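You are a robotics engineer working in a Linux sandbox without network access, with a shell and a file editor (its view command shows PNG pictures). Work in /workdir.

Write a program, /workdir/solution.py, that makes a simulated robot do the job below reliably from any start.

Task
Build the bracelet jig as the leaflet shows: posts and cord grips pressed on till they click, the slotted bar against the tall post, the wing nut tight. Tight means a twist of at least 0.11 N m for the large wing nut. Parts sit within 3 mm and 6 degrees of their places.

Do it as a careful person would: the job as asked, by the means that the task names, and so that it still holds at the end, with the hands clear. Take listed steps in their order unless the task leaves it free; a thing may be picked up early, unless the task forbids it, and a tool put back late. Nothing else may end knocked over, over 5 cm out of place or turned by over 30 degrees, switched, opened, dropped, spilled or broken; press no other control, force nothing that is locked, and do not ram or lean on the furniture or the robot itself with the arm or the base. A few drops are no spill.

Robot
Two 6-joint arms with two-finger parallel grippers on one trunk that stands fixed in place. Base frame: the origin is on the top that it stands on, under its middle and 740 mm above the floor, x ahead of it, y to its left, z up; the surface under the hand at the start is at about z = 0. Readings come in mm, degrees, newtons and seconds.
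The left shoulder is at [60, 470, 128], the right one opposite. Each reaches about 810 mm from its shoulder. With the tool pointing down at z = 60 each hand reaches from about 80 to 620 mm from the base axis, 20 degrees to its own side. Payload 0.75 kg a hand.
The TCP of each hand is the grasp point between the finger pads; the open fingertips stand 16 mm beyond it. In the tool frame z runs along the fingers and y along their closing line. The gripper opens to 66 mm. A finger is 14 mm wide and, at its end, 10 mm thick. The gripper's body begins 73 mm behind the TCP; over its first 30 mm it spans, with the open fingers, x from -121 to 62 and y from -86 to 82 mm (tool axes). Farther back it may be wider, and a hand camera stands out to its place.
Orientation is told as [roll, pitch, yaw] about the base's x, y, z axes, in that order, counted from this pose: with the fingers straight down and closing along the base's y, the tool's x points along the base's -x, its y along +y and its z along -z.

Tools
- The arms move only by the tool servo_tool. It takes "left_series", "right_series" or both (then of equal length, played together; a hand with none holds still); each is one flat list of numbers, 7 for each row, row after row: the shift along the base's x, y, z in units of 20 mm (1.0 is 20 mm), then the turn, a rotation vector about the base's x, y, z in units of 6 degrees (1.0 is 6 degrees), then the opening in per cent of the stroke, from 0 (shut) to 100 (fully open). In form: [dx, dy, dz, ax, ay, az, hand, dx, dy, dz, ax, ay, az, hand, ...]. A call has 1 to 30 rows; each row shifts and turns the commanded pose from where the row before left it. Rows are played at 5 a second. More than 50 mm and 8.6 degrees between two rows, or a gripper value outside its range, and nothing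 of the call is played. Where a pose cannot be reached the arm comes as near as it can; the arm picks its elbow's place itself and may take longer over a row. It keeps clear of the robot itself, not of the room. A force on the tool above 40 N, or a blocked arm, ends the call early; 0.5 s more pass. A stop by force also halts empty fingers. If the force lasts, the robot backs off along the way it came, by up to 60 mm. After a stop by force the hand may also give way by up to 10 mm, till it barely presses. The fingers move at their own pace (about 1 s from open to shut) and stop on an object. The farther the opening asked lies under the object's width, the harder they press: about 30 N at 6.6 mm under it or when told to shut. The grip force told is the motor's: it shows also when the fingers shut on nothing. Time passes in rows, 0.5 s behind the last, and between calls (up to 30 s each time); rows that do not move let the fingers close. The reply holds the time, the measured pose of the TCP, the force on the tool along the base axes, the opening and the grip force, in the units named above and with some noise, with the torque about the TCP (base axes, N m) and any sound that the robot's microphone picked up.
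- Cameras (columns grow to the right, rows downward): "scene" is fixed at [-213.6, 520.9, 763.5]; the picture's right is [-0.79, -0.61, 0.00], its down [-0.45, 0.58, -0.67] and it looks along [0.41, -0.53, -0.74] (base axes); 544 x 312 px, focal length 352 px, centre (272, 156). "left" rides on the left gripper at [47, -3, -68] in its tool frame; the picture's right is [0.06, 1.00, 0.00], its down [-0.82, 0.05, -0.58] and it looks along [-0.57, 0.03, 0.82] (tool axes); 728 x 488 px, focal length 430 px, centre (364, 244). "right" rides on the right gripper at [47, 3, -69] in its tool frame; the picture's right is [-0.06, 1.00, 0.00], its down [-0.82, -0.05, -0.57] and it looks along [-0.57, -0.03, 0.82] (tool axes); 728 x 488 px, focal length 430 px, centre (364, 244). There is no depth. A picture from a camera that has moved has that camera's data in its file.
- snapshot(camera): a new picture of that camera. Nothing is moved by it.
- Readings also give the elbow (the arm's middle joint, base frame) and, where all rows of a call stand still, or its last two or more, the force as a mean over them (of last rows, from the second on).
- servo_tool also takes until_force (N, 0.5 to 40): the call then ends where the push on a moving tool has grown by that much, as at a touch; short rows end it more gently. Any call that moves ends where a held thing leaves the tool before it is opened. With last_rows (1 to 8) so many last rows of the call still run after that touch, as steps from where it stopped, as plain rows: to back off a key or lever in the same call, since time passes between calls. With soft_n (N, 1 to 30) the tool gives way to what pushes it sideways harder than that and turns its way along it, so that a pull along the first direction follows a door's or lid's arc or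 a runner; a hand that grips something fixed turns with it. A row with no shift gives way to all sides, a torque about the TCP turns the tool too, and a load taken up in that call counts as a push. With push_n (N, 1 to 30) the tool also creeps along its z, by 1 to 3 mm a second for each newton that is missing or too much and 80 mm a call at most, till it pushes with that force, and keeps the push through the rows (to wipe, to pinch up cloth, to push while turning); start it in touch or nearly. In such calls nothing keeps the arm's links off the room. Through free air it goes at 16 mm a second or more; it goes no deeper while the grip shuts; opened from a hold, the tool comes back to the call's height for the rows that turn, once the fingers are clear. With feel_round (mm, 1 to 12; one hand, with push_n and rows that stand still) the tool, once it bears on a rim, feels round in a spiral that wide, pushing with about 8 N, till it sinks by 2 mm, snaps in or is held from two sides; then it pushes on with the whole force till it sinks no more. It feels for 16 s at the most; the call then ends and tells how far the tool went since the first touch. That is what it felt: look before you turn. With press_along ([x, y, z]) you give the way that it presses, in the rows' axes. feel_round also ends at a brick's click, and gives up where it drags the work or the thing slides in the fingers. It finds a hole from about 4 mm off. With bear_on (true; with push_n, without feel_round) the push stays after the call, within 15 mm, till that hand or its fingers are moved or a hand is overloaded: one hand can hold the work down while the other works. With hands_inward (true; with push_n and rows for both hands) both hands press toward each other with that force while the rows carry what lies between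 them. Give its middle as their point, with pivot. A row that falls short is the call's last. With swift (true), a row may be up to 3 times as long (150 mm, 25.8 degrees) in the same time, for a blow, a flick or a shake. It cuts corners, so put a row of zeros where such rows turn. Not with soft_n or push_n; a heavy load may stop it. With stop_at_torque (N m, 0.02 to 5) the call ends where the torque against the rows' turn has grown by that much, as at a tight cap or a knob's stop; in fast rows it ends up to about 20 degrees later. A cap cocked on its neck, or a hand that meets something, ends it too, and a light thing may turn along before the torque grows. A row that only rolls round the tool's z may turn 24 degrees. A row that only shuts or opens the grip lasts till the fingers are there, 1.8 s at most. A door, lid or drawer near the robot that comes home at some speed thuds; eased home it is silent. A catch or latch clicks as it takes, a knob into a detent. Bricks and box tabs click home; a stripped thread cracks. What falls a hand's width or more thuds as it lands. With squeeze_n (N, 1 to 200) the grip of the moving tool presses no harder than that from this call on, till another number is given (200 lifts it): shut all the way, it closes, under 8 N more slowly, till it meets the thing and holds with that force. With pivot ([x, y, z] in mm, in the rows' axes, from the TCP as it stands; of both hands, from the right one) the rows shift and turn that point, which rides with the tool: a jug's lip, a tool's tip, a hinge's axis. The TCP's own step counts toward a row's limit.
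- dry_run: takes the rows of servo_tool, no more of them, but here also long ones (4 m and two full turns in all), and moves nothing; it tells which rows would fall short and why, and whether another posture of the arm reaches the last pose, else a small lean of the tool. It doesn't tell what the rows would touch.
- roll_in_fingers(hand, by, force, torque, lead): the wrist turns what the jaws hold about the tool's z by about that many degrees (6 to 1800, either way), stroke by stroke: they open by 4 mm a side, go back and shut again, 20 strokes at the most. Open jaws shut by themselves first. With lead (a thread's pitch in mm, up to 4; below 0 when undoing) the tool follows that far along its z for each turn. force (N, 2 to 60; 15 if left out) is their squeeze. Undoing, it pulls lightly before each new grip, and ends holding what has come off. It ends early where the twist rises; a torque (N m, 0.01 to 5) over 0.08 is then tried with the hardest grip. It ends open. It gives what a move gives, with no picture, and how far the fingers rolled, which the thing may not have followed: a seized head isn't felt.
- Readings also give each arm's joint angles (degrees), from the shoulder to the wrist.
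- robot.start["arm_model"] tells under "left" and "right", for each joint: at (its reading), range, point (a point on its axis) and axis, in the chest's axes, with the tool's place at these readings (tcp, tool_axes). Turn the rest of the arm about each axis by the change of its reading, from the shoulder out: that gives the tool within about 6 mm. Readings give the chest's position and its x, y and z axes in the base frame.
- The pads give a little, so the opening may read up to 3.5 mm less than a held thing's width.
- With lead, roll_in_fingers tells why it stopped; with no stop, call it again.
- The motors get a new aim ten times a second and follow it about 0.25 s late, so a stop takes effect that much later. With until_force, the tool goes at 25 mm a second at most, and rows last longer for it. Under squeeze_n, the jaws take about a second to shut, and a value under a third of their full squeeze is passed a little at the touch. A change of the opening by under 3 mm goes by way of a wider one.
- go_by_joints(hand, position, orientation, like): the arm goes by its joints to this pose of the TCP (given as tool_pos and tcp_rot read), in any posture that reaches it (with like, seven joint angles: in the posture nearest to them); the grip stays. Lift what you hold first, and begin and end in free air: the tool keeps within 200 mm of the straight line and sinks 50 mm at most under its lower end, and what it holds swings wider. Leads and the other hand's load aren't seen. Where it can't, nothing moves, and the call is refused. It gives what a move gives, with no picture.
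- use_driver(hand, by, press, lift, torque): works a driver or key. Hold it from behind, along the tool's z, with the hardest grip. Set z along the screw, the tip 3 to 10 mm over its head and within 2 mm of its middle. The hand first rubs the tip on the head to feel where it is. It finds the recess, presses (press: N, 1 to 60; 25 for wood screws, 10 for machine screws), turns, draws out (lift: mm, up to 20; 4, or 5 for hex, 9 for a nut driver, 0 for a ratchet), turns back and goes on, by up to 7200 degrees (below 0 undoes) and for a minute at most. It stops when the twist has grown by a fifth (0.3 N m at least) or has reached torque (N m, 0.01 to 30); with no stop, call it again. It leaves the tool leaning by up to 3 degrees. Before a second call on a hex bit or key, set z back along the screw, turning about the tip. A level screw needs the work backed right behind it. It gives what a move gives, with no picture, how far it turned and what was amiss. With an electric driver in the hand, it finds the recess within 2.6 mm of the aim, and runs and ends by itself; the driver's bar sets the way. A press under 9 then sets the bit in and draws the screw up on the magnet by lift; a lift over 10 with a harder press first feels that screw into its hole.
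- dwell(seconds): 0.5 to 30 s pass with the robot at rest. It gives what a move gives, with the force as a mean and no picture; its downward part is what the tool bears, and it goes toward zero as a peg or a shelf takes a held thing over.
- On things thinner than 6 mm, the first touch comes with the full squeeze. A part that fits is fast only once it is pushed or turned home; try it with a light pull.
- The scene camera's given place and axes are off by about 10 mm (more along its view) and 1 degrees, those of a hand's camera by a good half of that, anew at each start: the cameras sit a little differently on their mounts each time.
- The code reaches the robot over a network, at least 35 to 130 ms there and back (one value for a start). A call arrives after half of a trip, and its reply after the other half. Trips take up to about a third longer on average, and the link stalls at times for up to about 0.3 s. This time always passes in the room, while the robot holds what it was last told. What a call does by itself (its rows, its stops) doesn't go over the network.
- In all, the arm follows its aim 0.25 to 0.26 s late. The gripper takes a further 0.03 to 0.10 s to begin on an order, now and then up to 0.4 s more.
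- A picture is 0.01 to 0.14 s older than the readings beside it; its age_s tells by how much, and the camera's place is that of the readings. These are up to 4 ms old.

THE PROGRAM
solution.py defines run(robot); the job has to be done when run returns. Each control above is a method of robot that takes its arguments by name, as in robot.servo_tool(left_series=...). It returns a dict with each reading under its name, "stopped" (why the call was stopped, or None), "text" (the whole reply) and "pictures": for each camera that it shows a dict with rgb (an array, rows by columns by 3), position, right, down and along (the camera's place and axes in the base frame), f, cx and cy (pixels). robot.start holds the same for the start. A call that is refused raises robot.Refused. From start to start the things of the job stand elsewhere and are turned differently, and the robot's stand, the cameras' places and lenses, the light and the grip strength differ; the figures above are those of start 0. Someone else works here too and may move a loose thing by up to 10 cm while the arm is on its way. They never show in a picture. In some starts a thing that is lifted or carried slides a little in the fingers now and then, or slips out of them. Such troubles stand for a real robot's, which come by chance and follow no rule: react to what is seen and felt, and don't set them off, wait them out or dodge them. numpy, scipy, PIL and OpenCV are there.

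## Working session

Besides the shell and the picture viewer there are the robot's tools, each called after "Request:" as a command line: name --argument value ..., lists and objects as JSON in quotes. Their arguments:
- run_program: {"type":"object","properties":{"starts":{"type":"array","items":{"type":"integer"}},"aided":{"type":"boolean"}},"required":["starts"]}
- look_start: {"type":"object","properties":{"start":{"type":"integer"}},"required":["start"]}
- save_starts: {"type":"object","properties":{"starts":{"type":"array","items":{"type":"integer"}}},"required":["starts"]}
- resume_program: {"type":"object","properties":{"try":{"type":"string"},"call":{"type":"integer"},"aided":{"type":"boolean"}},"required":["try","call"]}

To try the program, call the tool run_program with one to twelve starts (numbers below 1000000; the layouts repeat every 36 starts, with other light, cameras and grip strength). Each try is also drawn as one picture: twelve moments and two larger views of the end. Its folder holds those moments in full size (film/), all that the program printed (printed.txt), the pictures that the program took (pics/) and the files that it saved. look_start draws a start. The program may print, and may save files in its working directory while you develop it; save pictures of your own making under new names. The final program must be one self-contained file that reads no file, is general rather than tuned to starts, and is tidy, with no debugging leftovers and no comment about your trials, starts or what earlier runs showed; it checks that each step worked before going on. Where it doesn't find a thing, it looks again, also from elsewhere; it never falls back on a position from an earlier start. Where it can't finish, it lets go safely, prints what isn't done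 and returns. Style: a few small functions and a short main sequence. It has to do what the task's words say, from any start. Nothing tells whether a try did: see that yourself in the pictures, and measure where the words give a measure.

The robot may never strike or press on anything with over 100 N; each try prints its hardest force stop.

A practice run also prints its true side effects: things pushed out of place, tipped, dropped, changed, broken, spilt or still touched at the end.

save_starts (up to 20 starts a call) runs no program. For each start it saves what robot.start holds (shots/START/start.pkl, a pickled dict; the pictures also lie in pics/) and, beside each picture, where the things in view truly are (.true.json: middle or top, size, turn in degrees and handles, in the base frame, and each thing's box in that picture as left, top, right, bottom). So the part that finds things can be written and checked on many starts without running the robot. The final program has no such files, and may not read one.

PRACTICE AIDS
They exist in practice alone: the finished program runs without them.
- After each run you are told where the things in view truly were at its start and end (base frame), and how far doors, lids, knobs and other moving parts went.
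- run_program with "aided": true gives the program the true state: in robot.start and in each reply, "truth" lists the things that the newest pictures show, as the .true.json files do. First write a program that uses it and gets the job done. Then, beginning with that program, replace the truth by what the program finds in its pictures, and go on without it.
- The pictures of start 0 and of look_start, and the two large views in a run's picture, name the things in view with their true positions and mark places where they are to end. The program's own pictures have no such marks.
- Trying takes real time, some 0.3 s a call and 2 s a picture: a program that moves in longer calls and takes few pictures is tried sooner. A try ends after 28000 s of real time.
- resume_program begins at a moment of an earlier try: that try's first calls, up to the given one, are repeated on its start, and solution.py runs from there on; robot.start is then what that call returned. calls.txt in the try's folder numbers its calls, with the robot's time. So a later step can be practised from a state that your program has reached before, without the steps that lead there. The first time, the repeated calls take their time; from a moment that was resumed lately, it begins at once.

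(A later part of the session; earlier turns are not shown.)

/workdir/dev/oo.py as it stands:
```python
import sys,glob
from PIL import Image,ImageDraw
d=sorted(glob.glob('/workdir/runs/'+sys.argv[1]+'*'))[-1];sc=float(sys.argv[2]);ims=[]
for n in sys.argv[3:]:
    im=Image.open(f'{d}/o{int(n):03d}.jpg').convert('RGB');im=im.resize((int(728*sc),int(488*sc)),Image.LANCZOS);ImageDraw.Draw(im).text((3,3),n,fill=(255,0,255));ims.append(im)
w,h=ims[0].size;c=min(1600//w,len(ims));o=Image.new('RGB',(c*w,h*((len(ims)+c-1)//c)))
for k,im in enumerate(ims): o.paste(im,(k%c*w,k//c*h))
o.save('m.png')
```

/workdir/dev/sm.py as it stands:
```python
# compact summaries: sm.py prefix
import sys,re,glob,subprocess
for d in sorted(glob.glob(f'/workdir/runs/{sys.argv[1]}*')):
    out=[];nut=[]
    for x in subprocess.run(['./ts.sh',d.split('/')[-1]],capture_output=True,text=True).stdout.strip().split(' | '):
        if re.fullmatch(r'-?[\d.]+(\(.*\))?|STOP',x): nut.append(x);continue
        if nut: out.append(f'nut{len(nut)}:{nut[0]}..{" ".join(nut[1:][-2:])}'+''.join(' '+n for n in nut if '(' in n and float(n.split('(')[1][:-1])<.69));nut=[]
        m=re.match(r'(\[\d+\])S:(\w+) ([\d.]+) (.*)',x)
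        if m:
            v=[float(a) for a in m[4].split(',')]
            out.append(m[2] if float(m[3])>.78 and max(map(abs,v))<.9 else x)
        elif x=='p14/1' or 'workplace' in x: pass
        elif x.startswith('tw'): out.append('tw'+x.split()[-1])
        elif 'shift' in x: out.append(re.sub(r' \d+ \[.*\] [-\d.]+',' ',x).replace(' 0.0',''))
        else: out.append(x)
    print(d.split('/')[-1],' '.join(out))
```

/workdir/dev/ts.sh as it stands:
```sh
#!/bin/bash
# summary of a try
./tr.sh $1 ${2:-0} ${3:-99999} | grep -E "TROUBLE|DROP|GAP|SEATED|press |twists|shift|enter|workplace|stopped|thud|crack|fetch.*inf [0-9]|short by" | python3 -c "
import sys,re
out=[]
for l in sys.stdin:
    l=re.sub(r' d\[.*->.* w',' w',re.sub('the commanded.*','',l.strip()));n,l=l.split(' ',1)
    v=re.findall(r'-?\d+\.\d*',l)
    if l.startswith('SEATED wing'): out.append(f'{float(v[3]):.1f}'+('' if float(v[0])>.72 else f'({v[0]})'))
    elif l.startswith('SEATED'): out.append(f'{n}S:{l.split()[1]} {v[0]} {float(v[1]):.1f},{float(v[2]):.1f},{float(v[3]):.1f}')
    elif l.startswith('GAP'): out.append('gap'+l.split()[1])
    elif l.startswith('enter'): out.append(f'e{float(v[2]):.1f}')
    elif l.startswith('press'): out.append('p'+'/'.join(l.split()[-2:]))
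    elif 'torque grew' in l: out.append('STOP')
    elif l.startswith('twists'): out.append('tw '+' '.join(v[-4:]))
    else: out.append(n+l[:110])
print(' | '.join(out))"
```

```bash
cd /workdir/dev; python3 sm.py 085; grep -n "GAP\|SEATED\|twists\|TROUBLE\|enter\|hub" ../runs/085_start370/trace.txt | cut -c1-170 | head -90
```

```text
085_start1011 [28]shift base  [48]shift tall post  e8.0 tall gap0 bar e5.5 washer e4.8 nut7:5.4..2.6 1.9 gap0 bar nut8:2.2..STOP -0.5 tw0.13 nut3:-0.5..STOP -0.2 tw0.14 nut1:-0.3.. tw0.31 e5.0 short e4.2 red e3.1 green
085_start1024 [29]shift base  e6.8 [81]S:tall 0.87 0.5,1.4,1.3 [107]TROUBLE the base is not where it was gap0 [177]S:bar 0.77 -0.7,-1.8,5.8 e6.7 washer e5.5 nut9:5.2..3.0 2.3 gap0 [338]S:bar 0.74 -0.8,-2.2,6.1 nut9:2.2..0.7 0.8 tw0.28 e2.8 short e5.8 red e2.2 green
085_start361 e7.0 tall gap3 [88]S:bar 0.94 3.0,-0.3,-0.5 gap0 bar e6.6 washer e5.5 nut10:5.7..2.8 2.4 gap0 bar nut6:2.2..STOP 0.4 tw0.28 e7.1 short e3.3 red e7.4 green
085_start364 [28]shift base  e8.1 tall gap0 bar e11.2 e8.6 washer e5.8 nut9:5.7..3.0 2.2 gap0 bar nut8:1.7..STOP -0.3 tw0.3 e8.7 short e1.4 red e5.5 green
085_start367 e7.1 tall gap0 bar e6.9 washer [116]TROUBLE the wing nut is not where it was e5.4 nut7:5.3..2.6 2.1 gap0 bar nut9:2.1..STOP -0.3 tw0.27 e6.4 short e5.0 red e3.6 green
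085_start370 e5.4 tall gap0 bar e5.7 washer e5.8 nut11:5.4..2.6 1.9 gap0 bar nut9:0.7..STOP -0.5 tw0.27 e11.3 e11.2 e11.7 e11.3 e11.6 e11.3 e11.4 e11.4 e11.4 e11.4 e11.8 e11.8 e11.5 e11.5 [474]TROUBLE the short post did not go onto its seat e11.0 e11.0 e11.2 e11.1 e11.4 e11.1 e11.3 e11.3 e11.6 e11.3 e11.5 e11.5 e11.3 e11.3 [596]TROUBLE the short post did not go onto its seat e11.6 e11.6 e11.5 e11.6 e11.6 e11.6 e11.5 e11.5 e11.4 e11.4 e11.4 e11.4 e11.4 e11.5 [761]TROUBLE the short post did not go onto its seat e11.2 e11.2 e11.4 e11.4 e11.3 e11.3 e11.3 e11.4 e11.2 e11.3 e11.4 e11.4 e11.2 e11.1 [898]TROUBLE the short post did not go onto its seat
085_start373 [28]shift base  e3.2 tall gap0 bar e12.2 e12.2 e10.2 e8.8 washer [140]shift wing nut  e6.7 nut10:6.6..2.6 2.1 gap0 bar nut5:2.0..STOP 0.4 tw0.28 e8.4 short e2.8 [436]S:red 0.96 0.0,-0.6,-0.9 [436]shift green grip  e6.8 green
152:[44] enter tall post [-0.7  -0.5   5.39]
160:[50] SEATED tall post 0.94 [ 0.11  0.09  0.07  0.09 -0.1  -0.13]
207:[80] GAP 0 [0.94 0.9  0.88 0.87 0.86 0.84 0.84 0.83 0.83]
209:[81] SEATED bar 0.94 [-0.16  0.1   0.42 -0.26  0.29 -0.16]
236:[96] enter washer [-0.48 -1.08  5.67]
240:[99] SEATED washer 0.85 [ 0.05 -0.55  0.17  0.24  0.29 -0.22]
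284:[127] enter wing nut [-0.54 -0.59  5.79]
294:[136] SEATED wing nut 0.88 [ 0.16 -0.22  5.41 -0.21 -0.42 91.04]
299:[140] hub 11.2 [ 1.33 -0.08  0.35  0.08  0.46  0.15]
308:[148] SEATED wing nut 0.88 [-0.03 -0.4   5.39 -0.23 -0.48 89.36]
312:[151] hub 1.7 [ 0.76 -0.93 -4.79 -0.22  1.06 -0.16]
319:[157] SEATED wing nut 0.88 [ -0.02  -0.22   5.21   0.02  -0.58 -91.86]
323:[160] hub 11.3 [ 0.58 -0.21  1.62 -0.06 -0.33  0.34]
332:[168] SEATED wing nut 0.87 [-0.01 -0.42  4.89 -0.27 -0.42 88.49]
335:[170] hub 1.8 [-1.51 -0.63 -4.83 -0.04 -0.28 -0.19]
342:[176] SEATED wing nut 0.87 [  0.01  -0.36   4.83   0.31  -0.28 -91.55]
347:[180] hub 11.3 [ 0.52 -0.7   1.04  0.13  0.29  0.13]
356:[188] SEATED wing nut 0.84 [-0.05 -0.39  4.39 -0.29 -0.28 88.69]
360:[191] hub 10.4 [-0.42 -0.21 -0.7  -0.16  0.63 -0.38]
369:[199] SEATED wing nut 0.87 [ -0.04  -0.32   3.89   0.13  -0.48 -91.72]
374:[203] hub 10.5 [-0.73  0.62 -0.35  0.12 -0.41 -0.26]
383:[211] SEATED wing nut 0.89 [-0.02 -0.39  3.53 -0.3  -0.33 87.92]
388:[215] hub 11.4 [ 0.83 -0.03  2.42 -0.07  0.35  0.03]
397:[223] SEATED wing nut 0.88 [ 0.01 -0.38  3.01 -0.26 -0.42 88.31]
401:[226] hub 11.4 [ 0.13 -0.6   1.24 -0.02 -0.04 -0.05]
410:[234] SEATED wing nut 0.85 [-0.01 -0.41  2.6  -0.1  -0.39 88.43]
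418:[241] hub 10.7 [-0.12 -0.48 -0.02  0.17 -0.08 -0.03]
427:[249] SEATED wing nut 0.88 [ 0.13 -0.25  1.86 -0.13 -0.46 88.48]
432:[253] hub 11.1 [-0.07  0.07  1.48  0.12 -0.24 -0.21]
443:[263] GAP 0 [0.9  0.87 0.81 0.81 0.8  0.72 0.71 0.69 0.69]
445:[264] SEATED bar 0.95 [-0.1   0.12  0.45 -0.12 -0.08 -0.02]
451:[268] SEATED wing nut 0.9 [ 0.19  0.04  0.65 -0.23 -0.27 87.75]
459:[275] SEATED wing nut 0.87 [ 0.24 -0.16  1.08 -0.03 -0.36 87.7 ]
463:[278] hub 10.3 [-0.21  0.74 -1.19  0.13 -0.04  0.42]
472:[286] SEATED wing nut 0.88 [-0.08 -0.06  0.78  0.38 -0.14 87.9 ]
477:[290] hub 2.0 [-0.38  0.12 -3.84  0.03 -0.14  0.14]
484:[296] SEATED wing nut 0.9 [ -0.2    0.06   0.37  -0.03   0.36 -91.99]
495:[306] hub 2.2 [-0.72 -0.53 -4.13  0.13 -0.37  0.1 ]
502:[312] SEATED wing nut 0.89 [  0.14  -0.1    1.09   0.17   0.1  -92.43]
507:[316] hub 10.7 [-0.87 -0.66 -0.64 -0.02  0.06 -0.21]
516:[324] SEATED wing nut 0.88 [  0.06  -0.08   0.69   0.53   0.04 -92.23]
519:[326] hub 1.6 [-1.15 -0.28 -4.48 -0.2   0.74 -0.28]
526:[332] SEATED wing nut 0.9 [  0.12  -0.06   0.41   0.64   0.02 -92.11]
536:[341] hub 11.0 [ 0.86  1.53  0.57 -0.22  0.12  0.  ]
545:[349] SEATED wing nut 0.86 [-0.68 -0.19 -0.49  0.13  0.06 -2.54]
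550:[353] hub 10.9 [ 0.7  -0.46  0.63 -0.08  0.13 -0.07]
567:[369] twists [0.   0.   0.09 0.12 0.07 0.06 0.07 0.05 0.19 0.12 0.14 0.18 0.22 0.21 0.32 0.28] 0.27
627:[410] enter short post [ 1.21 -1.23 11.29]
629:[411] enter short post [ 1.5  -1.79 11.19]
641:[418] enter short post [ 0.06  0.25 11.65]
643:[419] enter short post [ 0.64 -0.91 11.35]
654:[425] enter short post [-0.   -0.99 11.61]
656:[426] enter short post [ 1.12 -2.59 11.35]
670:[435] enter short post [-0.06  1.2  11.44]
672:[436] enter short post [ 0.05  0.44 11.42]
690:[447] enter short post [-0.16 -0.51 11.43]
692:[448] enter short post [-0.06 -0.71 11.43]
710:[461] enter short post [-0.23  0.06 11.76]
712:[462] enter short post [-0.14 -0.14 11.75]
729:[472] enter short post [-0.16 -0.11 11.46]
731:[473] enter short post [-0.01 -0.31 11.46]
733:[474] TROUBLE the short post did not go onto its seat
816:[539] enter short post [ 0.28 -1.22 11.02]
818:[540] enter short post [ 1.3  -2.41 11.04]
838:[553] enter short post [-0.17 -0.85 11.23]
840:[554] enter short post [ 0.03 -1.21 11.14]
855:[564] enter short post [ 0.23 -0.9  11.36]
857:[565] enter short post [ 1.45 -2.45 11.08]
868:[571] enter short post [ 0.53 -1.54 11.29]
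870:[572] enter short post [ 0.63 -1.74 11.28]
882:[579] enter short post [ 0.41 -0.98 11.55]
884:[580] enter short post [ 1.03 -2.21 11.26]
896:[587] enter short post [ 0.4  -0.28 11.47]
898:[588] enter short post [ 0.59 -0.68 11.47]
909:[594] enter short post [ 0.38 -1.34 11.34]
911:[595] enter short post [ 0.7  -1.77 11.33]
913:[596] TROUBLE the short post did not go onto its seat
1021:[680] enter short post [ 0.08 -1.01 11.57]
1023:[681] enter short post [ 0.63 -1.94 11.56]
1035:[688] enter short post [ 0.34 -0.39 11.49]
1037:[689] enter short post [ 0.63 -1.19 11.58]
1055:[700] enter short post [ 0.86 -0.51 11.63]
1057:[701] enter short post [ 0.95 -0.81 11.62]
1068:[707] enter short post [ 0.53 -0.68 11.47]
1070:[708] enter short post [ 0.73 -1.04 11.47]
1093:[722] enter short post [ 0.13 -1.51 11.36]
1095:[723] enter short post [ 0.33 -1.88 11.36]
1132:[749] enter short post [ 1.03 -1.41 11.43]
1134:[750] enter short post [ 1.13 -1.57 11.43]
1148:[759] enter short post [ 1.04 -0.43 11.4 ]
```

```bash
cd /workdir/dev; sed -n 432,572p ../runs/085_start370/trace.txt | cut -c1-190; python3 oo.py 085_start370 0.72 264 275 296 312 332 349; cp m.png m1.png; ls ../runs/085_start370/o4*.jpg | head -3
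```

```text
[253] hub 11.1 [-0.07  0.07  1.48  0.12 -0.24 -0.21]
   #254 servo r n7 d[ -0.9  -4.7 -28.9]  -> [283.2, -13.9, 68.3] [0.7, -1.5, 94.6] F[-0.8, 1.2, 17.8] Tz-0.01 w11.1 
   #255 servo r n27 d[0. 0. 0.] {'stop_at_torque': 0.08} -> [283.4, -14.1, 67.6] [-0.9, 0.6, -86.7] F[-2.9, -6.3, 15.1] Tz0.09 w11.1 
   #256 servo r n7 d[ 2.2  4.2 20.7]  -> [283.8, -15.2, 69.3] [-1.1, 0.0, -86.7] F[-6.0, -8.5, 0.0] Tz0.0 w11.1 
   #257 servo r n5 d[0. 0. 0.]  -> [284.1, -14.8, 69.6] [-1.0, 0.1, -86.7] F[-0.7, 0.0, 1.1] Tz0.0 w17.4 
   #258 servo r n9 d[0.3 0.7 8.2]  -> [284.0, -15.0, 70.5] [-1.1, 0.1, -86.6] F[0.4, 3.3, -2.5] Tz-0.01 w17.4 
   #259 servo r n5 d[-0.  0.  0.]  -> [284.2, -14.8, 70.9] [-1.1, 0.2, -86.6] F[1.9, 4.6, -0.9] Tz0.01 w48.2 
   #260 servo r n5 d[-0.  0.  0.]  -> [284.5, -14.5, 71.0] [-1.0, 0.2, -86.6] F[2.2, 5.4, -2.0] Tz-0.02 w48.2 
   #261 servo r n7 d[-1.  -1.5 46.7]  -> [284.3, -15.8, 112.0] [-1.3, -0.1, -86.5] F[1.0, 0.9, -5.3] Tz0.01 w48.2 
[261] travel right [338.94 -24.48 121.5 ] 18.0
   #262 servo r n8 d[52.3 -2.4  0.2]  -> [337.8, -20.0, 124.7] [0.1, 2.1, -84.3] F[-7.9, -12.7, -3.0] Tz-0.02 w34.4 
[263] GAP 0 [0.9  0.87 0.81 0.81 0.8  0.72 0.71 0.69 0.69]
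[264] look base (array([0.89, 0.79]), array([-0.2 , -1.72, -0.73, -0.17,  0.41, -0.35]))
[264] SEATED bar 0.95 [-0.1   0.12  0.45 -0.12 -0.08 -0.02]
[264] travel right [286.49 -22.25 108.97] 18.0
   #265 servo r n29 d[-55.6   3.6  -1.9]  -> [281.9, -14.1, 113.7] [2.1, -0.6, 36.1] F[7.6, 14.7, 0.9] Tz0.04 w49.4 
   #266 servo r n5 d[-0. -0.  0.]  -> [281.8, -14.2, 113.9] [2.1, -0.6, 36.1] F[7.3, 13.2, 0.6] Tz0.06 w48.1 
   #267 servo r n14 d[0. 0. 0.]  -> [279.9, -13.8, 114.7] [0.3, -2.6, 113.2] F[1.6, 5.5, -1.9] Tz0.02 w48.1 
[268] look base (array([0.89, 0.66]), array([ 0.2 ,  0.2 ,  0.33, -0.07,  0.5 ,  0.02]))
[268] SEATED wing nut 0.9 [ 0.19  0.04  0.65 -0.23 -0.27 87.75]
   #269 servo r n7 d[-0.  0.  0.]  -> [280.3, -13.9, 115.5] [1.0, -2.4, 93.7] F[1.8, 3.8, -1.8] Tz0.0 w48.1 
   #270 servo r n7 d[  4.2  -2.2 -55.2]  -> [284.4, -16.2, 74.3] [0.8, -1.3, 93.1] F[0.8, 1.4, 3.5] Tz-0.01 w48.1 
   #271 servo r n5 d[-2.   1.4  0. ]  -> [284.1, -16.4, 72.3] [0.9, -1.1, 92.8] F[-1.7, -2.9, 3.0] Tz-0.01 w48.1 
   #272 servo r n5 d[-0.2  1.9 10.2]  -> [283.4, -15.5, 72.5] [0.5, -1.1, 93.5] F[-0.5, -0.8, -3.1] Tz-0.02 w48.1 
   #273 servo r n5 d[ 0.  0. -0.]  -> [283.5, -15.3, 72.8] [0.5, -1.2, 93.5] F[-0.5, -0.2, -2.7] Tz-0.01 w48.1 
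   #274 servo r n7 d[0. 0. 0.]  -> [282.8, -13.9, 72.9] [-0.1, -1.6, 113.3] F[-1.2, -1.3, -2.1] Tz0.04 w48.1 
[275] look base (array([0.89, 0.61]), array([-0.72, -0.28,  0.38, -0.21,  0.55,  0.18]))
[275] SEATED wing nut 0.87 [ 0.24 -0.16  1.08 -0.03 -0.36 87.7 ]
   #276 servo r n7 d[-0.  0. -0.]  -> [283.3, -13.9, 73.3] [0.3, -1.5, 93.8] F[2.5, 4.3, -0.1] Tz0.02 w48.1 
   #277 servo r n5 d[  0.   -2.5 -10. ]  -> [282.1, -15.4, 70.8] [0.5, -1.2, 93.0] F[0.9, 2.5, 2.2] Tz0.04 w48.1 
   #278 servo r n5 d[0. 0. 0.]  -> [282.2, -15.2, 70.7] [0.5, -1.3, 93.0] F[2.4, 4.0, 3.9] Tz-0.01 w10.3 
[278] hub 10.3 [-0.21  0.74 -1.19  0.13 -0.04  0.42]
   #279 servo r n7 d[ -1.8  -3.6 -16.6]  -> [282.1, -15.1, 70.5] [0.6, -1.3, 93.0] F[-1.0, -1.3, 17.1] Tz0.04 w10.3 
   #280 servo r n27 d[0. 0. 0.] {'stop_at_torque': 0.08} -> [282.4, -14.8, 69.7] [-0.7, 0.8, -86.5] F[-2.4, -5.2, 15.1] Tz0.06 w10.3 
   #281 servo r n7 d[ 2.3  4.8 20.8]  -> [282.3, -14.0, 72.4] [-0.9, 0.6, -86.6] F[-2.4, -0.1, 0.3] Tz-0.03 w2.2 
   #282 servo r n5 d[-0.  0.  0.]  -> [282.3, -14.0, 72.4] [-0.9, 0.6, -86.6] F[-1.2, -1.3, 0.9] Tz0.0 w8.1 
   #283 servo r n9 d[0.3 0.6 8.1]  -> [282.6, -14.7, 72.6] [-0.8, 0.6, -86.6] F[7.2, 13.7, -1.3] Tz0.01 w8.1 
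   #284 servo r n5 d[0. 0. 0.]  -> [282.4, -15.1, 71.5] [-0.8, 0.6, -86.6] F[7.5, 13.1, -1.0] Tz0.0 w47.9 
   #285 servo r n29 d[ 0.  0. -0.]  -> [281.8, -15.3, 71.1] [0.5, -1.2, 113.4] F[0.8, 1.8, -3.9] Tz0.02 w47.9 
[286] look base (array([0.86, 0.61]), array([ 0.42,  0.28,  0.23,  0.28, -0.28, -0.32]))
[286] SEATED wing nut 0.88 [-0.08 -0.06  0.78  0.38 -0.14 87.9 ]
   #287 servo r n7 d[0. 0. 0.]  -> [282.7, -14.6, 72.1] [0.6, -1.2, 93.5] F[3.9, 9.0, -0.7] Tz-0.02 w47.9 
   #288 servo r n5 d[ 0.9 -1.9 -4.2]  -> [282.9, -15.8, 67.6] [0.6, -1.3, 93.3] F[6.1, 13.1, -1.5] Tz0.01 w47.9 
   #289 servo r n5 d[-0.3  2.   4.6]  -> [283.4, -15.5, 70.6] [0.5, -1.2, 93.2] F[5.7, 10.1, -1.6] Tz-0.01 w47.9 
   #290 servo r n5 d[-0.  0.  0.]  -> [283.0, -15.2, 73.2] [0.4, -1.5, 93.2] F[-0.5, 0.8, -4.4] Tz0.01 w2.0 
[290] hub 2.0 [-0.38  0.12 -3.84  0.03 -0.14  0.14]
   #291 servo r n7 d[-0.4 -1.3 -5. ]  -> [283.2, -14.8, 72.9] [0.3, -1.7, 93.3] F[4.6, 8.0, 1.0] Tz-0.02 w2.0 
   #292 servo r n5 d[-0.  0.  0.]  -> [282.8, -15.8, 73.1] [0.5, -1.4, 93.3] F[-2.7, -6.1, -3.0] Tz-0.02 w7.9 
   #293 servo r n9 d[ 0.4  0.7 10. ]  -> [283.2, -15.3, 74.6] [0.4, -1.5, 93.4] F[3.6, 8.6, -2.6] Tz-0.01 w7.9 
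   #294 servo r n5 d[-0.  0.  0.]  -> [283.5, -15.1, 75.8] [0.2, -1.7, 93.4] F[6.4, 11.3, -2.1] Tz0.02 w47.8 
   #295 servo r n7 d[ 0. -0.  0.]  -> [282.6, -15.3, 76.3] [-0.1, -1.8, 113.0] F[0.8, 2.2, -4.6] Tz-0.01 w47.8 
[296] look base (array([0.86, 0.61]), array([ 0.95,  0.36, -0.18,  0.05, -0.68, -0.17]))
[296] SEATED wing nut 0.9 [ -0.2    0.06   0.37  -0.03   0.36 -91.99]
   #297 servo r n7 d[0. 0. 0.]  -> [283.3, -14.9, 77.2] [0.4, -1.9, 93.1] F[2.8, 6.8, -2.4] Tz0.01 w47.8 
   #298 servo r n5 d[ -0.6  -1.9 -23.2]  -> [283.7, -16.6, 68.3] [0.1, -1.3, 93.4] F[0.4, 1.6, 3.7] Tz-0.02 w47.8 
   #299 servo r n5 d[0.1 1.3 0.1]  -> [284.0, -16.0, 65.6] [0.0, -1.4, 93.4] F[0.1, 0.0, 1.9] Tz0.02 w47.8 
   #300 servo r n5 d[1.1 1.6 6.1]  -> [284.0, -14.8, 70.9] [0.3, -1.1, 93.0] F[-6.4, -11.4, -0.5] Tz0.01 w47.8 
   #301 servo r n5 d[-0.4 -1.   2. ]  -> [283.9, -13.6, 69.7] [0.3, -1.6, 93.4] F[2.8, 7.1, 1.3] Tz0.03 w47.8 
   #302 servo r n5 d[-0.6 -2.7 -0.1]  -> [282.2, -17.1, 65.4] [0.7, -0.9, 93.4] F[4.8, 9.8, 0.0] Tz-0.02 w47.8 
   #303 servo r n5 d[ 3.5  4.4 12.7]  -> [284.5, -14.5, 69.6] [0.3, -1.6, 93.2] F[0.0, 1.0, -5.3] Tz-0.03 w47.8 
   #304 servo r n5 d[-1.6 -0.5 -0.1]  -> [284.5, -14.9, 72.0] [0.2, -1.5, 93.3] F[-1.5, 0.2, -5.2] Tz-0.01 w47.8 
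   #305 servo r n5 d[ -1.7  -2.  -13.2]  -> [284.5, -14.9, 71.2] [0.2, -1.5, 93.2] F[3.4, 4.0, 2.9] Tz-0.03 w47.8 
   #306 servo r n5 d[0. 0. 0.]  -> [284.4, -14.6, 73.1] [0.1, -1.7, 93.2] F[0.5, -1.4, 3.4] Tz0.02 w2.2 
[306] hub 2.2 [-0.72 -0.53 -4.13  0.13 -0.37  0.1 ]
   #307 servo r n7 d[1.3 1.1 6.4]  -> [284.5, -14.3, 73.1] [0.1, -1.9, 93.3] F[4.6, 9.6, 2.6] Tz0.04 w2.2 
   #308 servo r n5 d[0. 0. 0.]  -> [284.8, -14.5, 73.1] [0.0, -1.8, 93.3] F[2.2, 4.0, 0.1] Tz-0.01 w7.8 
   #309 servo r n9 d[ 0.4  0.7 10.2]  -> [284.2, -14.6, 74.7] [0.2, -1.8, 93.4] F[0.7, -0.2, -4.6] Tz-0.01 w7.8 
   #310 servo r n5 d[0. 0. 0.]  -> [284.8, -14.3, 75.5] [0.0, -1.9, 93.0] F[3.8, 7.4, -2.6] Tz0.01 w47.9 
   #311 servo r n7 d[ 0. -0.  0.]  -> [284.0, -14.3, 76.7] [-0.6, -2.0, 113.3] F[2.5, 5.4, -2.4] Tz-0.02 w47.9 
[312] look base (array([0.8 , 0.62]), array([ 0.01,  1.  , -0.05,  0.08,  0.43,  0.33]))
[312] SEATED wing nut 0.89 [  0.14  -0.1    1.09   0.17   0.1  -92.43]
   #313 servo r n7 d[-0. -0.  0.]  -> [284.6, -14.2, 77.7] [-0.1, -2.2, 93.3] F[3.8, 8.1, -1.1] Tz0.04 w47.9 
   #314 servo r n5 d[ -1.4   0.1 -20.5]  -> [283.8, -14.6, 67.0] [0.6, -1.2, 92.9] F[-5.8, -11.3, -1.3] Tz0.02 w47.9 
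   #315 servo r n5 d[1.1 0.9 8.2]  -> [284.3, -14.6, 69.8] [0.6, -1.0, 93.3] F[-3.1, -6.2, -3.6] Tz-0.02 w47.9 
   #316 servo r n5 d[0. 0. 0.]  -> [284.9, -13.2, 70.1] [0.5, -1.3, 93.4] F[-1.7, -2.6, 0.5] Tz-0.05 w10.7 
[316] hub 10.7 [-0.87 -0.66 -0.64 -0.02  0.06 -0.21]
   #317 servo r n7 d[ -1.6  -4.6 -22.8]  -> [284.8, -13.0, 69.6] [0.6, -1.2, 93.4] F[-4.1, -8.7, 14.2] Tz-0.02 w10.7 
   #318 servo r n27 d[0. 0. 0.] {'stop_at_torque': 0.08} -> [285.2, -13.7, 68.9] [-1.0, 0.1, -86.7] F[-4.7, -9.0, 15.0] Tz0.05 w10.7 
   #319 servo r n7 d[ 2.3  3.8 20.8]  -> [285.3, -14.0, 69.2] [-1.3, -0.4, -86.8] F[-4.5, -8.8, -0.9] Tz0.01 w10.7 
   #320 servo r n5 d[0. 0. 0.]  -> [285.2, -14.1, 71.3] [-1.3, -0.5, -86.8] F[-4.9, -10.2, -1.3] Tz0.01 w16.6 
   #321 servo r n9 d[0.3 0.6 7.1]  -> [286.1, -12.4, 73.0] [-1.1, -0.1, -86.8] F[5.2, 10.6, 0.0] Tz-0.01 w16.6 
   #322 servo r n5 d[0. 0. 0.]  -> [286.3, -12.8, 73.3] [-1.1, -0.1, -86.7] F[0.1, 1.8, -2.8] Tz-0.02 w48.4 
   #323 servo r n29 d[ 0.  0. -0.]  -> [285.3, -13.5, 69.2] [1.1, -0.5, 113.0] F[3.1, 5.4, -3.6] Tz-0.03 w48.4 
[324] look base (array([0.81, 0.61]), array([0.85, 0.09, 0.01, 0.23, 0.69, 0.24]))
[324] SEATED wing nut 0.88 [  0.06  -0.08   0.69   0.53   0.04 -92.23]
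   #325 servo r n7 d[0. 0. 0.]  -> [285.4, -12.8, 70.0] [1.1, -0.3, 94.1] F[5.7, 11.8, -1.2] Tz0.01 w48.4 
   #326 servo r n5 d[0. 0. 0.]  -> [285.5, -12.8, 73.4] [0.9, -0.7, 93.9] F[2.4, 5.7, -1.6] Tz0.0 w1.6 
[326] hub 1.6 [-1.15 -0.28 -4.48 -0.2   0.74 -0.28]
   #327 servo r n7 d[-0.   0.2 -2.7]  -> [285.0, -13.7, 73.3] [1.0, -0.5, 93.9] F[-4.8, -8.2, -3.6] Tz0.01 w1.6 
   #328 servo r n5 d[0. 0. 0.]  -> [284.8, -13.2, 73.4] [1.1, -0.6, 94.0] F[0.9, 3.3, 0.6] Tz-0.01 w7.4 
   #329 servo r n9 d[0.4 0.7 9.9]  -> [286.3, -12.3, 76.2] [0.7, -1.0, 94.1] F[7.0, 15.1, -0.6] Tz-0.03 w7.4 
   #330 servo r n5 d[-0.  0.  0.]  -> [286.2, -12.6, 76.8] [0.7, -1.0, 94.1] F[2.1, 5.2, -3.4] Tz0.0 w47.1 
   #331 servo r n7 d[ 0. -0.  0.]  -> [285.9, -12.4, 77.6] [0.5, -1.3, 112.9] F[-0.4, -2.5, -4.1] Tz0.0 w47.1 
[332] look base (array([0.8 , 0.62]), array([-0.7 , -0.78,  0.15,  0.14,  0.85, -0.18]))
[332] SEATED wing nut 0.9 [  0.12  -0.06   0.41   0.64   0.02 -92.11]
   #333 servo r n7 d[-0.  0.  0.]  -> [286.5, -11.7, 78.3] [0.8, -1.3, 93.6] F[7.1, 12.5, 0.3] Tz0.03 w47.1 
   #334 servo r n5 d[ -2.2  -3.3 -11.2]  -> [284.5, -15.1, 66.1] [0.8, -1.2, 93.5] F[7.3, 14.5, -0.7] Tz0.01 w47.1 
   #335 servo r n5 d[1.7 1.1 5.4]  -> [284.8, -16.3, 67.4] [0.9, -1.0, 93.5] F[1.2, 3.9, -4.3] Tz-0.03 w47.1 
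   #336 servo r n5 d[-0.1  2.9  0.2]  -> [285.8, -14.3, 68.8] [0.6, -1.5, 93.5] F[0.0, 1.0, -3.6] Tz-0.01 w47.1 
   #337 servo r n5 d[-1.5 -1.6 -0.1]  -> [285.9, -14.0, 69.8] [0.5, -1.5, 93.5] F[1.9, 4.1, -4.3] Tz-0.01 w47.1 
   #338 servo r n5 d[-1.  -0.8 -0.1]  -> [285.6, -13.9, 70.2] [0.5, -1.6, 93.5] F[5.2, 12.0, -2.3] Tz-0.01 w47.1 
   #339 servo r n5 d[-0.7 -1.  -0.1]  -> [284.4, -15.6, 70.6] [0.7, -1.0, 93.5] F[2.1, 3.4, -3.6] Tz0.0 w47.1 
   #340 servo r n5 d[ 0.5 -0.8 -6.3]  -> [284.1, -15.1, 68.9] [0.7, -1.3, 93.4] F[4.1, 9.0, -0.5] Tz0.01 w47.1 
   #341 servo r n5 d[0. 0. 0.]  -> [283.3, -15.6, 68.1] [0.9, -1.3, 93.5] F[2.7, 5.7, 0.0] Tz0.0 w11.0 
[341] hub 11.0 [ 0.86  1.53  0.57 -0.22  0.12  0.  ]
   #342 servo r n7 d[ -1.9  -4.3 -24.8]  -> [283.2, -15.3, 67.6] [0.9, -1.4, 93.5] F[0.2, 1.1, 17.6] Tz0.04 w10.9 
   #343 servo r n27 d[ 0. -0.  0.] {'stop_at_torque': 0.08} -> [282.6, -14.6, 67.5] [0.9, 0.8, 3.3] F[-2.6, -5.7, 0.2] Tz-0.09 w11.0 stopped in row 13 (right hand): the torque grew by the am
   #344 servo r n7 d[0. 0. 0.]  -> [282.6, -14.6, 67.6] [0.9, 0.8, 3.6] F[-3.0, -4.9, -0.2] Tz0.04 w11.0 
   #345 servo r n5 d[0. 0. 0.]  -> [282.5, -14.8, 67.7] [0.8, 0.9, 3.6] F[-3.4, -7.1, -1.9] Tz0.01 w16.7 
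   #346 servo r n9 d[0.4 0.8 9.4]  -> [283.1, -14.3, 68.0] [1.0, 0.7, 3.6] F[5.5, 9.8, -2.0] Tz0.01 w16.7 
   #347 servo r n5 d[0. 0. 0.]  -> [283.1, -14.3, 68.5] [1.0, 0.6, 3.6] F[5.7, 10.9, -2.4] Tz-0.02 w48.0 
   #348 servo r n18 d[0. 0. 0.]  -> [282.0, -14.1, 71.2] [0.6, -1.4, 113.2] F[1.0, 2.1, -2.6] Tz0.0 w48.0 
[349] look base (array([0.65, 0.61]), array([ 1.98, -0.12, -0.34,  0.25, -2.31, -0.22]))
[349] SEATED wing nut 0.86 [-0.68 -0.19 -0.49  0.13  0.06 -2.54]
   #350 servo r n13 d[0. 0. 0.]  -> [282.5, -14.4, 72.1] [-1.0, -0.9, -177.3] F[1.5, 4.0, -1.0] Tz0.01 w48.0 
   #351 servo r n5 d[ 2.7 -1.4 -4.7]  -> [285.0, -15.2, 64.9] [-1.3, 0.1, -177.0] F[6.7, 13.1, -0.1] Tz-0.03 w48.0 
   #352 servo r n5 d[-0.3  0.   3.8]  -> [285.9, -14.8, 67.7] [-1.7, 0.6, -177.0] F[7.6, 14.3, -1.5] Tz0.0 w48.0 
   #353 servo r n5 d[ 0. -0.  0.]  -> [285.9, -14.9, 68.0] [-1.7, 0.6, -177.0] F[6.0, 11.3, 0.2] Tz-0.01 w10.9 
[353] hub 10.9 [ 0.7  -0.46  0.63 -0.08  0.13 -0.07]
   #354 servo r n7 d[ -1.4  -4.1 -29.9]  -> [285.7, -14.4, 67.4] [-1.6, 0.5, -176.9] F[-4.5, -9.3, 16.0] Tz0.01 w10.9 
   #355 servo r n7 d[-1.5 -2.  -9.7]  -> [285.6, -14.4, 67.2] [-1.5, 0.4, -176.8] F[-5.9, -11.4, 23.2] Tz0.04 w10.9 
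   #356 servo r n5 d[0. 0. 0.]  -> [285.7, -14.3, 67.2] [-1.4, 0.3, -179.6] F[0.1, -1.1, 27.1] Tz0.09 w10.9 
   #357 servo r n5 d[ 0. -0.  0.]  -> [285.9, -14.4, 67.1] [-1.4, 0.3, 176.9] F[-1.0, -3.5, 27.7] Tz0.12 w10.9 
   #358 servo r n5 d[0. 0. 0.]  -> [286.1, -14.4, 67.0] [-1.4, 0.3, 173.4] F[-1.7, -4.0, 26.5] Tz0.07 w10.9 
   #359 servo r n5 d[ 0. -0. -0.]  -> [286.3, -14.5, 67.0] [-1.4, 0.3, 169.8] F[-1.6, -4.0, 26.3] Tz0.06 w10.8 
   #360 servo r n5 d[ 0. -0.  0.]  -> [286.4, -14.6, 66.8] [-1.1, 0.1, 166.4] F[-4.9, -11.2, 22.3] Tz0.07 w10.8 
   #361 servo r n5 d[0. 0. 0.]  -> [286.5, -14.6, 66.6] [-1.1, 0.1, 162.9] F[-3.7, -7.9, 26.2] Tz0.05 w10.7 
   #362 servo r n5 d[0. 0. 0.]  -> [286.5, -14.6, 66.5] [-1.1, -0.1, 159.8] F[0.7, 0.8, 28.8] Tz0.19 w10.7 
   #363 servo r n5 d[ 0. -0.  0.]  -> [286.5, -14.6, 66.5] [-1.1, -0.1, 156.2] F[-2.8, -9.7, 24.8] Tz0.12 w10.7 
   #364 servo r n5 d[ 0.  0. -0.]  -> [286.4, -14.6, 66.5] [-1.1, -0.1, 152.9] F[1.0, 0.7, 28.1] Tz0.14 w10.7 
   #365 servo r n5 d[ 0. -0.  0.]  -> [286.3, -14.6, 66.5] [-1.1, -0.1, 149.4] F[0.7, 1.3, 27.5] Tz0.18 w10.8 
   #366 servo r n5 d[ 0. -0.  0.]  -> [286.3, -14.3, 66.3] [-1.2, -0.2, 146.2] F[0.7, 0.6, 27.1] Tz0.22 w10.8 
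   #367 servo r n5 d[ 0. -0.  0.]  -> [286.2, -14.2, 66.3] [-1.2, -0.2, 143.0] F[-2.2, -5.7, 24.7] Tz0.21 w10.8 
   #368 servo r n5 d[ 0. -0.  0.]  -> [286.2, -14.1, 66.3] [-1.2, -0.3, 139.6] F[0.4, 0.9, 29.1] Tz0.32 w10.8 
   #369 servo r n5 d[0. 0. 0.]  -> [286.0, -14.0, 66.3] [-1.2, -0.3, 136.1] F[-2.2, -5.9, 25.6] Tz0.28 w10.5 
[369] twists [0.   0.   0.09 0.12 0.07 0.06 0.07 0.05 0.19 0.12 0.14 0.18 0.22 0.21 0.32 0.28] 0.27
   #370 servo r n7 d[ 3.9  7.4 29.9]  -> [286.3, -14.1, 66.6] [-1.3, -0.3, 136.4] F[-3.5, -6.6, 0.6] Tz0.01 w10.5 
   #371 servo r n5 d[-0.  0.  0.]  -> [286.3, -14.0, 66.7] [-1.3, -0.3, 136.4] F[-3.5, -6.1, -2.1] Tz0.0 w17.1 
   #372 servo r n9 d[ 0.4  0.9 10.4]  -> [286.5, -14.9, 67.8] [-1.1, -0.1, 136.4] F[-0.6, -0.3, -5.6] Tz-0.01 w17.1 
   #373 servo r n5 d[0. 0. 0.]  -> [286.6, -14.6, 68.6] [-1.2, -0.1, 136.4] F[0.5, 0.8, -4.3] Tz-0.02 w47.9 
   #374 servo r n5 d[0. 0. 0.]  -> [286.7, -14.4, 69.1] [-1.3, -0.1, 136.4] F[-0.4, -1.2, -4.2] Tz0.01 w47.9 
../runs/085_start370/o404.jpg
../runs/085_start370/o409.jpg
../runs/085_start370/o413.jpg
```

View /workdir/dev/m1.png

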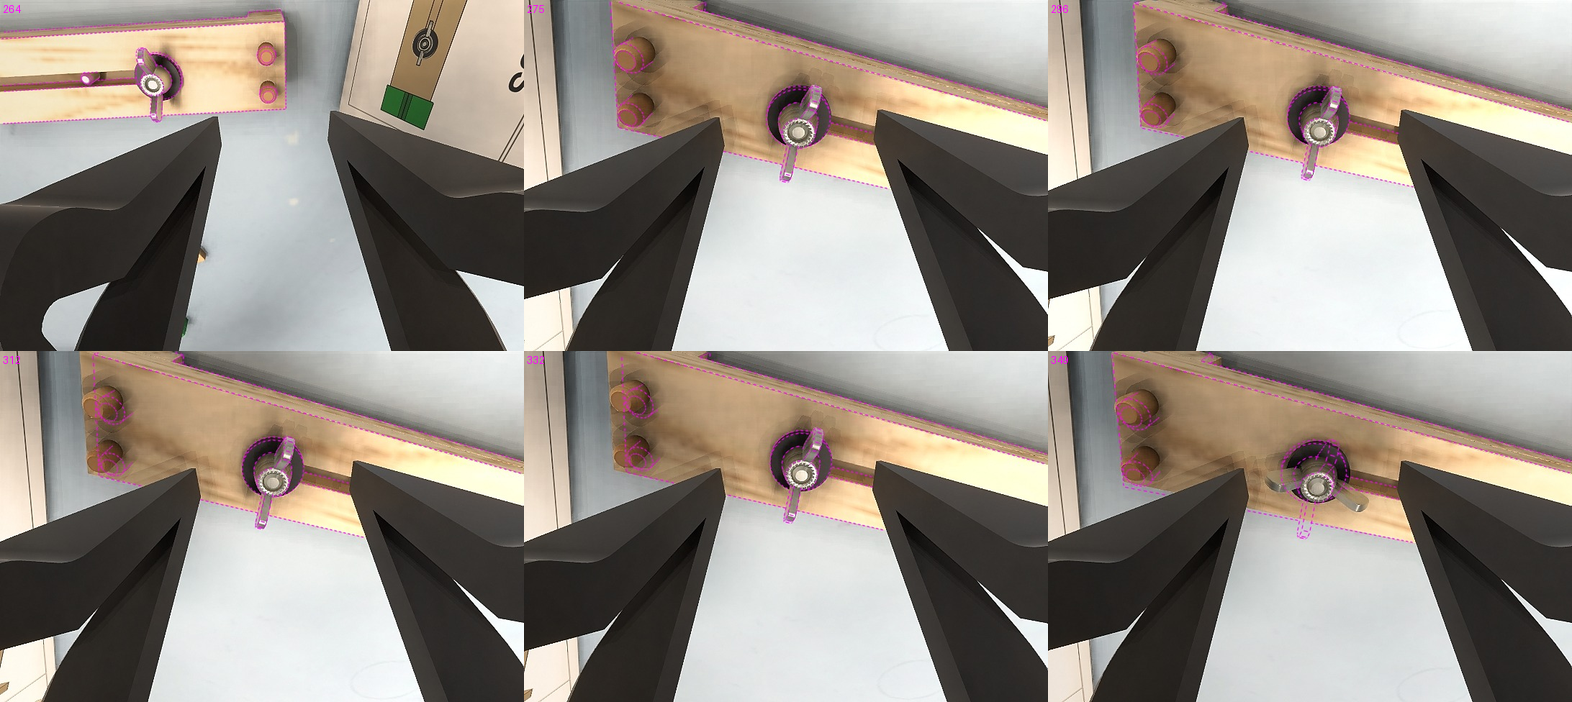

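```bash
cd /workdir/dev; cat src/f_arm.py; grep -n "def seats_for" -A14 src/h_plan.py; grep -n "HUB" src/*.py | head; grep -n "LIMITS\|RANGE" src/e_reach.py; cat x_few.py x_top.py
```

```text
class Trouble(Exception):
    """A step did not go as planned."""


class Arm:
    """One arm. Its poses are true ones, in the base frame: the readings corrected by joint offsets and a skew."""

    def __init__(self, robot, side):
        self.robot, self.side, self.home = robot, side, flat(260, 470 * SIDES[side], 240) @ DOWN
        self.held = self.held_width = self.grip = self.origin = self.table_colour = None
        self.opening, self.clicks = 66, 0
        self.offsets, self.skew, self.slack, self.push, self.moves = np.zeros(6), np.eye(4), np.zeros(6), 0, 0
        self.note(robot.start)
        self.aim = self.aim_for(self.joints)
        self.hand_eye = inv(told_pose(robot.start["pictures"][side])) @ chain(side, self.joints)[-1]

    def note(self, reply):
        self.reply, self.width = reply, reply[self.side + "_grip_width"]
        reading = pose(reply[self.side + "_tool_pos"])
        reading[:3, :3] = Rotation.from_euler("xyz", reply[self.side + "_tcp_rot"], degrees=True).as_matrix()
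        self.joints = joints_for(self.side, reading @ DOWN)

    def tool(self, joints=None):
        return chain(self.side, (self.joints if joints is None else joints) + self.offsets)[-1] @ self.skew

    def camera(self, joints=None):
        return self.tool(joints) @ inv(self.hand_eye)

    def joints_at(self, tool):
        return joints_for(self.side, tool @ inv(self.skew)) - self.offsets

    def aim_for(self, joints):
        """Where the soft joints must be aimed to stand there against friction, their weight and the push."""
        give = np.degrees(levers(self.side, joints)[:, 2]) * (SAG - self.push / STIFFNESS) / 1000
        return joints + give + self.slack

    def send(self, aims, **options):
        """Aims the joints at one set of angles after the other and lets them come to rest. False if stopped short."""
        knots = [chain(self.side, aim)[-1] for aim in [self.aim, *aims, *[aims[-1]] * 4]]
        path = knots[:1] + through(knots, 48, 8.4)
        rows = [[*(b - a)[:3, 3] / 20, *turn_of(b @ inv(a)) / 6, self.opening / 0.66] for a, b in zip(path, path[1:])]
        for first in range(0, len(rows), 30):
            series = np.ravel(rows[first:first + 30]).tolist()
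            self.note(self.robot.servo_tool(**{self.side + "_series": series}, **options))
            self.clicks += len(re.findall("heard.*(?:snap|click)", self.reply["text"]))
            if why := self.reply["stopped"] or "short by" in self.reply["text"] and "out of reach":
                self.push, self.slack, self.moves = 0, np.zeros(6), 0
                self.aim = self.aim_for(self.joints)
                miss = gap(chain(self.side, self.aim)[-1], path[-1])
                if "torque grew" in why or why == "out of reach" and np.abs(miss).max() < 5:
                    return False
                raise Trouble(f"the {self.side} arm was stopped: {why}")
        self.aim = aims[-1]
        return True

    def play(self, tools):
        """Moves through these poses, one a row. A stop leaves the aim in doubt, so each move after it refines that."""
        joints, aims = self.joints, []
        self.moves += 1
        self.aim = self.aim - np.clip(self.aim - self.aim_for(joints), -1.5, 1.5) / min(self.moves + 1, 15)
        error = np.clip(self.aim - self.aim_for(joints), -0.8, 0.8)
        for tool, self.push in zip(tools, np.linspace(self.push, 0, len(tools) + 1)[1:]):
            before, joints = joints, self.joints_at(tool)
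            band = dead_band(self.side, joints)
            self.slack = np.clip(self.slack + 5 * (joints - before), -band, band)
            aims.append(self.aim_for(joints) + error)
        self.send(aims)

    def slide(self, goal, pace=20):
        """Moves in a straight line, at most pace mm a row."""
        self.play(line(self.tool(), goal, pace))

    def bear(self, push):
        """Pushes down on what is under the hand; with no push, the joints are left to stand by their friction."""
        self.push, self.slack = push, np.eye(6)[1] * dead_band(self.side, self.joints) * np.sign(push)
        self.send(np.linspace(self.aim, self.aim_for(self.joints), 4)[1:])

    def dip(self, depth):
        """Lowers the hand by the shoulder alone, so that the play of the other joints cannot lead it astray."""
        turn = np.eye(6)[1] * depth / -levers(self.side, self.joints)[1, 2]
        self.slack[1] = np.sign(depth) * dead_band(self.side, self.joints)[1]
        aim = np.where(turn, self.aim_for(self.joints + turn), self.aim)
        self.send(np.linspace(self.aim, aim, 6)[1:])

    def land(self):
        """Lowers the hand till it bears lightly on something."""
        for _ in range(9):
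            height = self.tool()[2, 3]
            self.dip(4)
            if height - self.tool()[2, 3] < 1.2:
                break
        self.bear(0)

    def roll(self, angle, **options):
        """Turns the last joint alone."""
        return self.send(self.aim + np.linspace(0, np.eye(6)[5] * angle, int(abs(angle) / 8) + 2)[1:], **options)

    def settle(self, goal, point=pose(PINCH), sideways=0.7, height=2.5):
        """Brings a point of the tool near its goal: after wide misses from above, after small ones by two joints."""
        drops, step = [], gap(self.tool(), goal)
        if np.hypot(*step[:2]) > 12 or abs(step[5]) > 15:
            up, over = (lifted(m, max(goal[2, 3] + 45 - m[2, 3], 0)) for m in (self.tool(), goal))
            self.play(line(self.tool(), up) + line(up, over))
        for _ in range(8):
            miss = ((goal - self.tool()) @ point)[:3, 3]
            drops.append(-miss[2])
            if len(drops) > 2 and min(drops[-3:]) > max(height, drops[-3] - 0.5):
                return self.bear(0)
            if abs(miss[2]) > height or np.hypot(*miss[:2]) > 4 or np.abs(gap(self.tool(), goal)[3:]).max() > 1.3:
                self.slide(goal)
            elif np.hypot(*miss[:2]) > sideways:
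                joints = self.joints.copy()
                joints[[0, 4]] += np.linalg.solve(levers(self.side, joints, point)[[0, 4], :2].T, miss[:2])
                self.play([self.tool(joints)])
            else:
                return

    def set_fingers(self, opening):
        self.opening = min(opening, 66)
        self.send([self.aim])

    def twist(self):
        return self.reply[self.side + "_torque"][2]

    def snapshot(self):
        return self.joints, self.robot.snapshot(camera=self.side)["pictures"][self.side]

    def find_fingers(self, views):
        """Learns how the camera sits on the gripper from where the fingers show in its pictures."""
        doubt, tries = spread(8, 8, 8, 0.6, 0.6, 0.6), []
        for view in views:
            tries += [fit(view, view.fingers, pose(shift) @ self.hand_eye, self.hand_eye, doubt, (), (60, *WIDE))
                      for shift in box(*[(0, -13, 13)] * 3)]
            m, support, _ = max(tries, key=lambda t: t[1])
            if support > 0.9:
                break
        trace("fingers", self.side, support, gap(self.hand_eye, m), len(tries))  #dev
        if support < 0.7:
            self.table_colour = None
            raise Trouble(f"the {self.side} camera does not show the fingers")
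        self.hand_eye = m
44:def seats_for(world, name):
45-    """The seat of a part in the base's frame, in each turn that is as good as the others."""
46-    under, step = SUPPORTS.get(name), {"bar": 360, "washer": 30, "wing nut": 30}.get(name, 180)
47-    seat = world.seats[under] @ inv(SEATS[under]) @ SEATS[name] if under in world.seats else SEATS[name]
48-    return np.array([seat @ flat(0, 0, 0, yaw) for yaw in range(0, 360, step)])
49-
50-
51-def room_from(hulls, tools, spheres):
52-    """For each tool pose, the least gap between convex hulls and spheres that ride with the tool."""
53-    centres = np.hstack(tools @ np.c_[spheres[:, :3], np.ones(len(spheres))].T).astype(np.float32)
54-    least = functools.reduce(np.minimum, ((q.astype(np.float32) @ centres).max(0) for q in hulls))
55-    return (least.reshape(len(tools), -1) - spheres[:, 3]).min(1)
56-
57-
58-def clearance(world, tools, spheres, *spared):
src/h_plan.py:20:HUB = pose((0, 0, 11.2)) @ DOWN @ inv(pose((0.5, 0, 10)))
src/h_plan.py:172:        room = clearance(world, bases @ SEATS["wing nut"] @ HUB, SWEEP, "base")
src/j_fit.py:192:        goal = min((hub @ flat(0, 0, 0, flip) @ HUB for flip in (0, 180)), key=lambda m: abs(arm.joints_at(m)[5] + 65))

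def attempt(task,world,times):
    last=collections.Counter()
    for _ in range(times+10):
        try: return task(world)
        except Exception as trouble:
            trace("TROUBLE", trouble if isinstance(trouble, Trouble) else __import__("traceback").format_exc());print(str(trouble)[:70])
            world.troubled=1;checkpoint(world);del world.troubled
            last[len(world.done)]+=1+2*('not found' in str(trouble) or 'no way' in str(trouble))
            if last[len(world.done)]>3 or 'no way' in str(trouble) or not isinstance(trouble,Trouble): return

def _force(world,name,rel,grasps,up,more=None):
    keep_=GRASPS[name];GRASPS[name]=grasps
    try:
        spots,tight=free_spots(world,name,np.eye(4),30)
        c=hold_costs(world,name,world.place(name)[None])+hold_costs(world,name,lifted(spots@rel,up))+3*tight[:,None]
        if np.isinf(c.min()): print('cannot set up',name,end='; ');return
        i,hold=cheapest(c);arm=pick(world,name,hold)
        travel(world,arm,lifted(spots[i]@rel@inv(arm.grip),25));arm.slide(lifted(spots[i]@rel@inv(arm.grip),up))
        if more is not None: arm.slide(lifted(spots[i]@more@inv(arm.grip),up+18),pace=8)
        arm.held=None;arm.set_fingers(arm.width+20);arm.slide(drawn_back(arm.tool(),50))
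    finally: GRASPS[name]=keep_
    world.did.add(name);raise Trouble('test: upset '+name)

_po=press_on
def first(world,name):
    _po(world,name)
    if not world.__dict__.get('did'):
        world.did={0};world.done.append(name)
        for way in (1,-1): _force(world,'base',flat(0,21*way)@tipped('base',(52*way,0,0)),[g for g in GRASPS['base'] if g.fitting],14)
STEPS['tall post']=first
class Enough(BaseException): pass
def _stop(world,name): raise Enough
STEPS['bar']=_stop
def attempt(task,world,times):
    bad=0
    for _ in range(14):
        try: return task(world)
        except Enough: print('up again');return
        except Exception as trouble:
            trace("TROUBLE", trouble if isinstance(trouble, Trouble) else __import__("traceback").format_exc());print(str(trouble)[:44],end='; ')
            world.troubled=1;checkpoint(world);del world.troubled
            bad+=('test' not in str(trouble))*(1+5*('not found' in str(trouble) or 'no way' in str(trouble)))
            if bad>2: return
```

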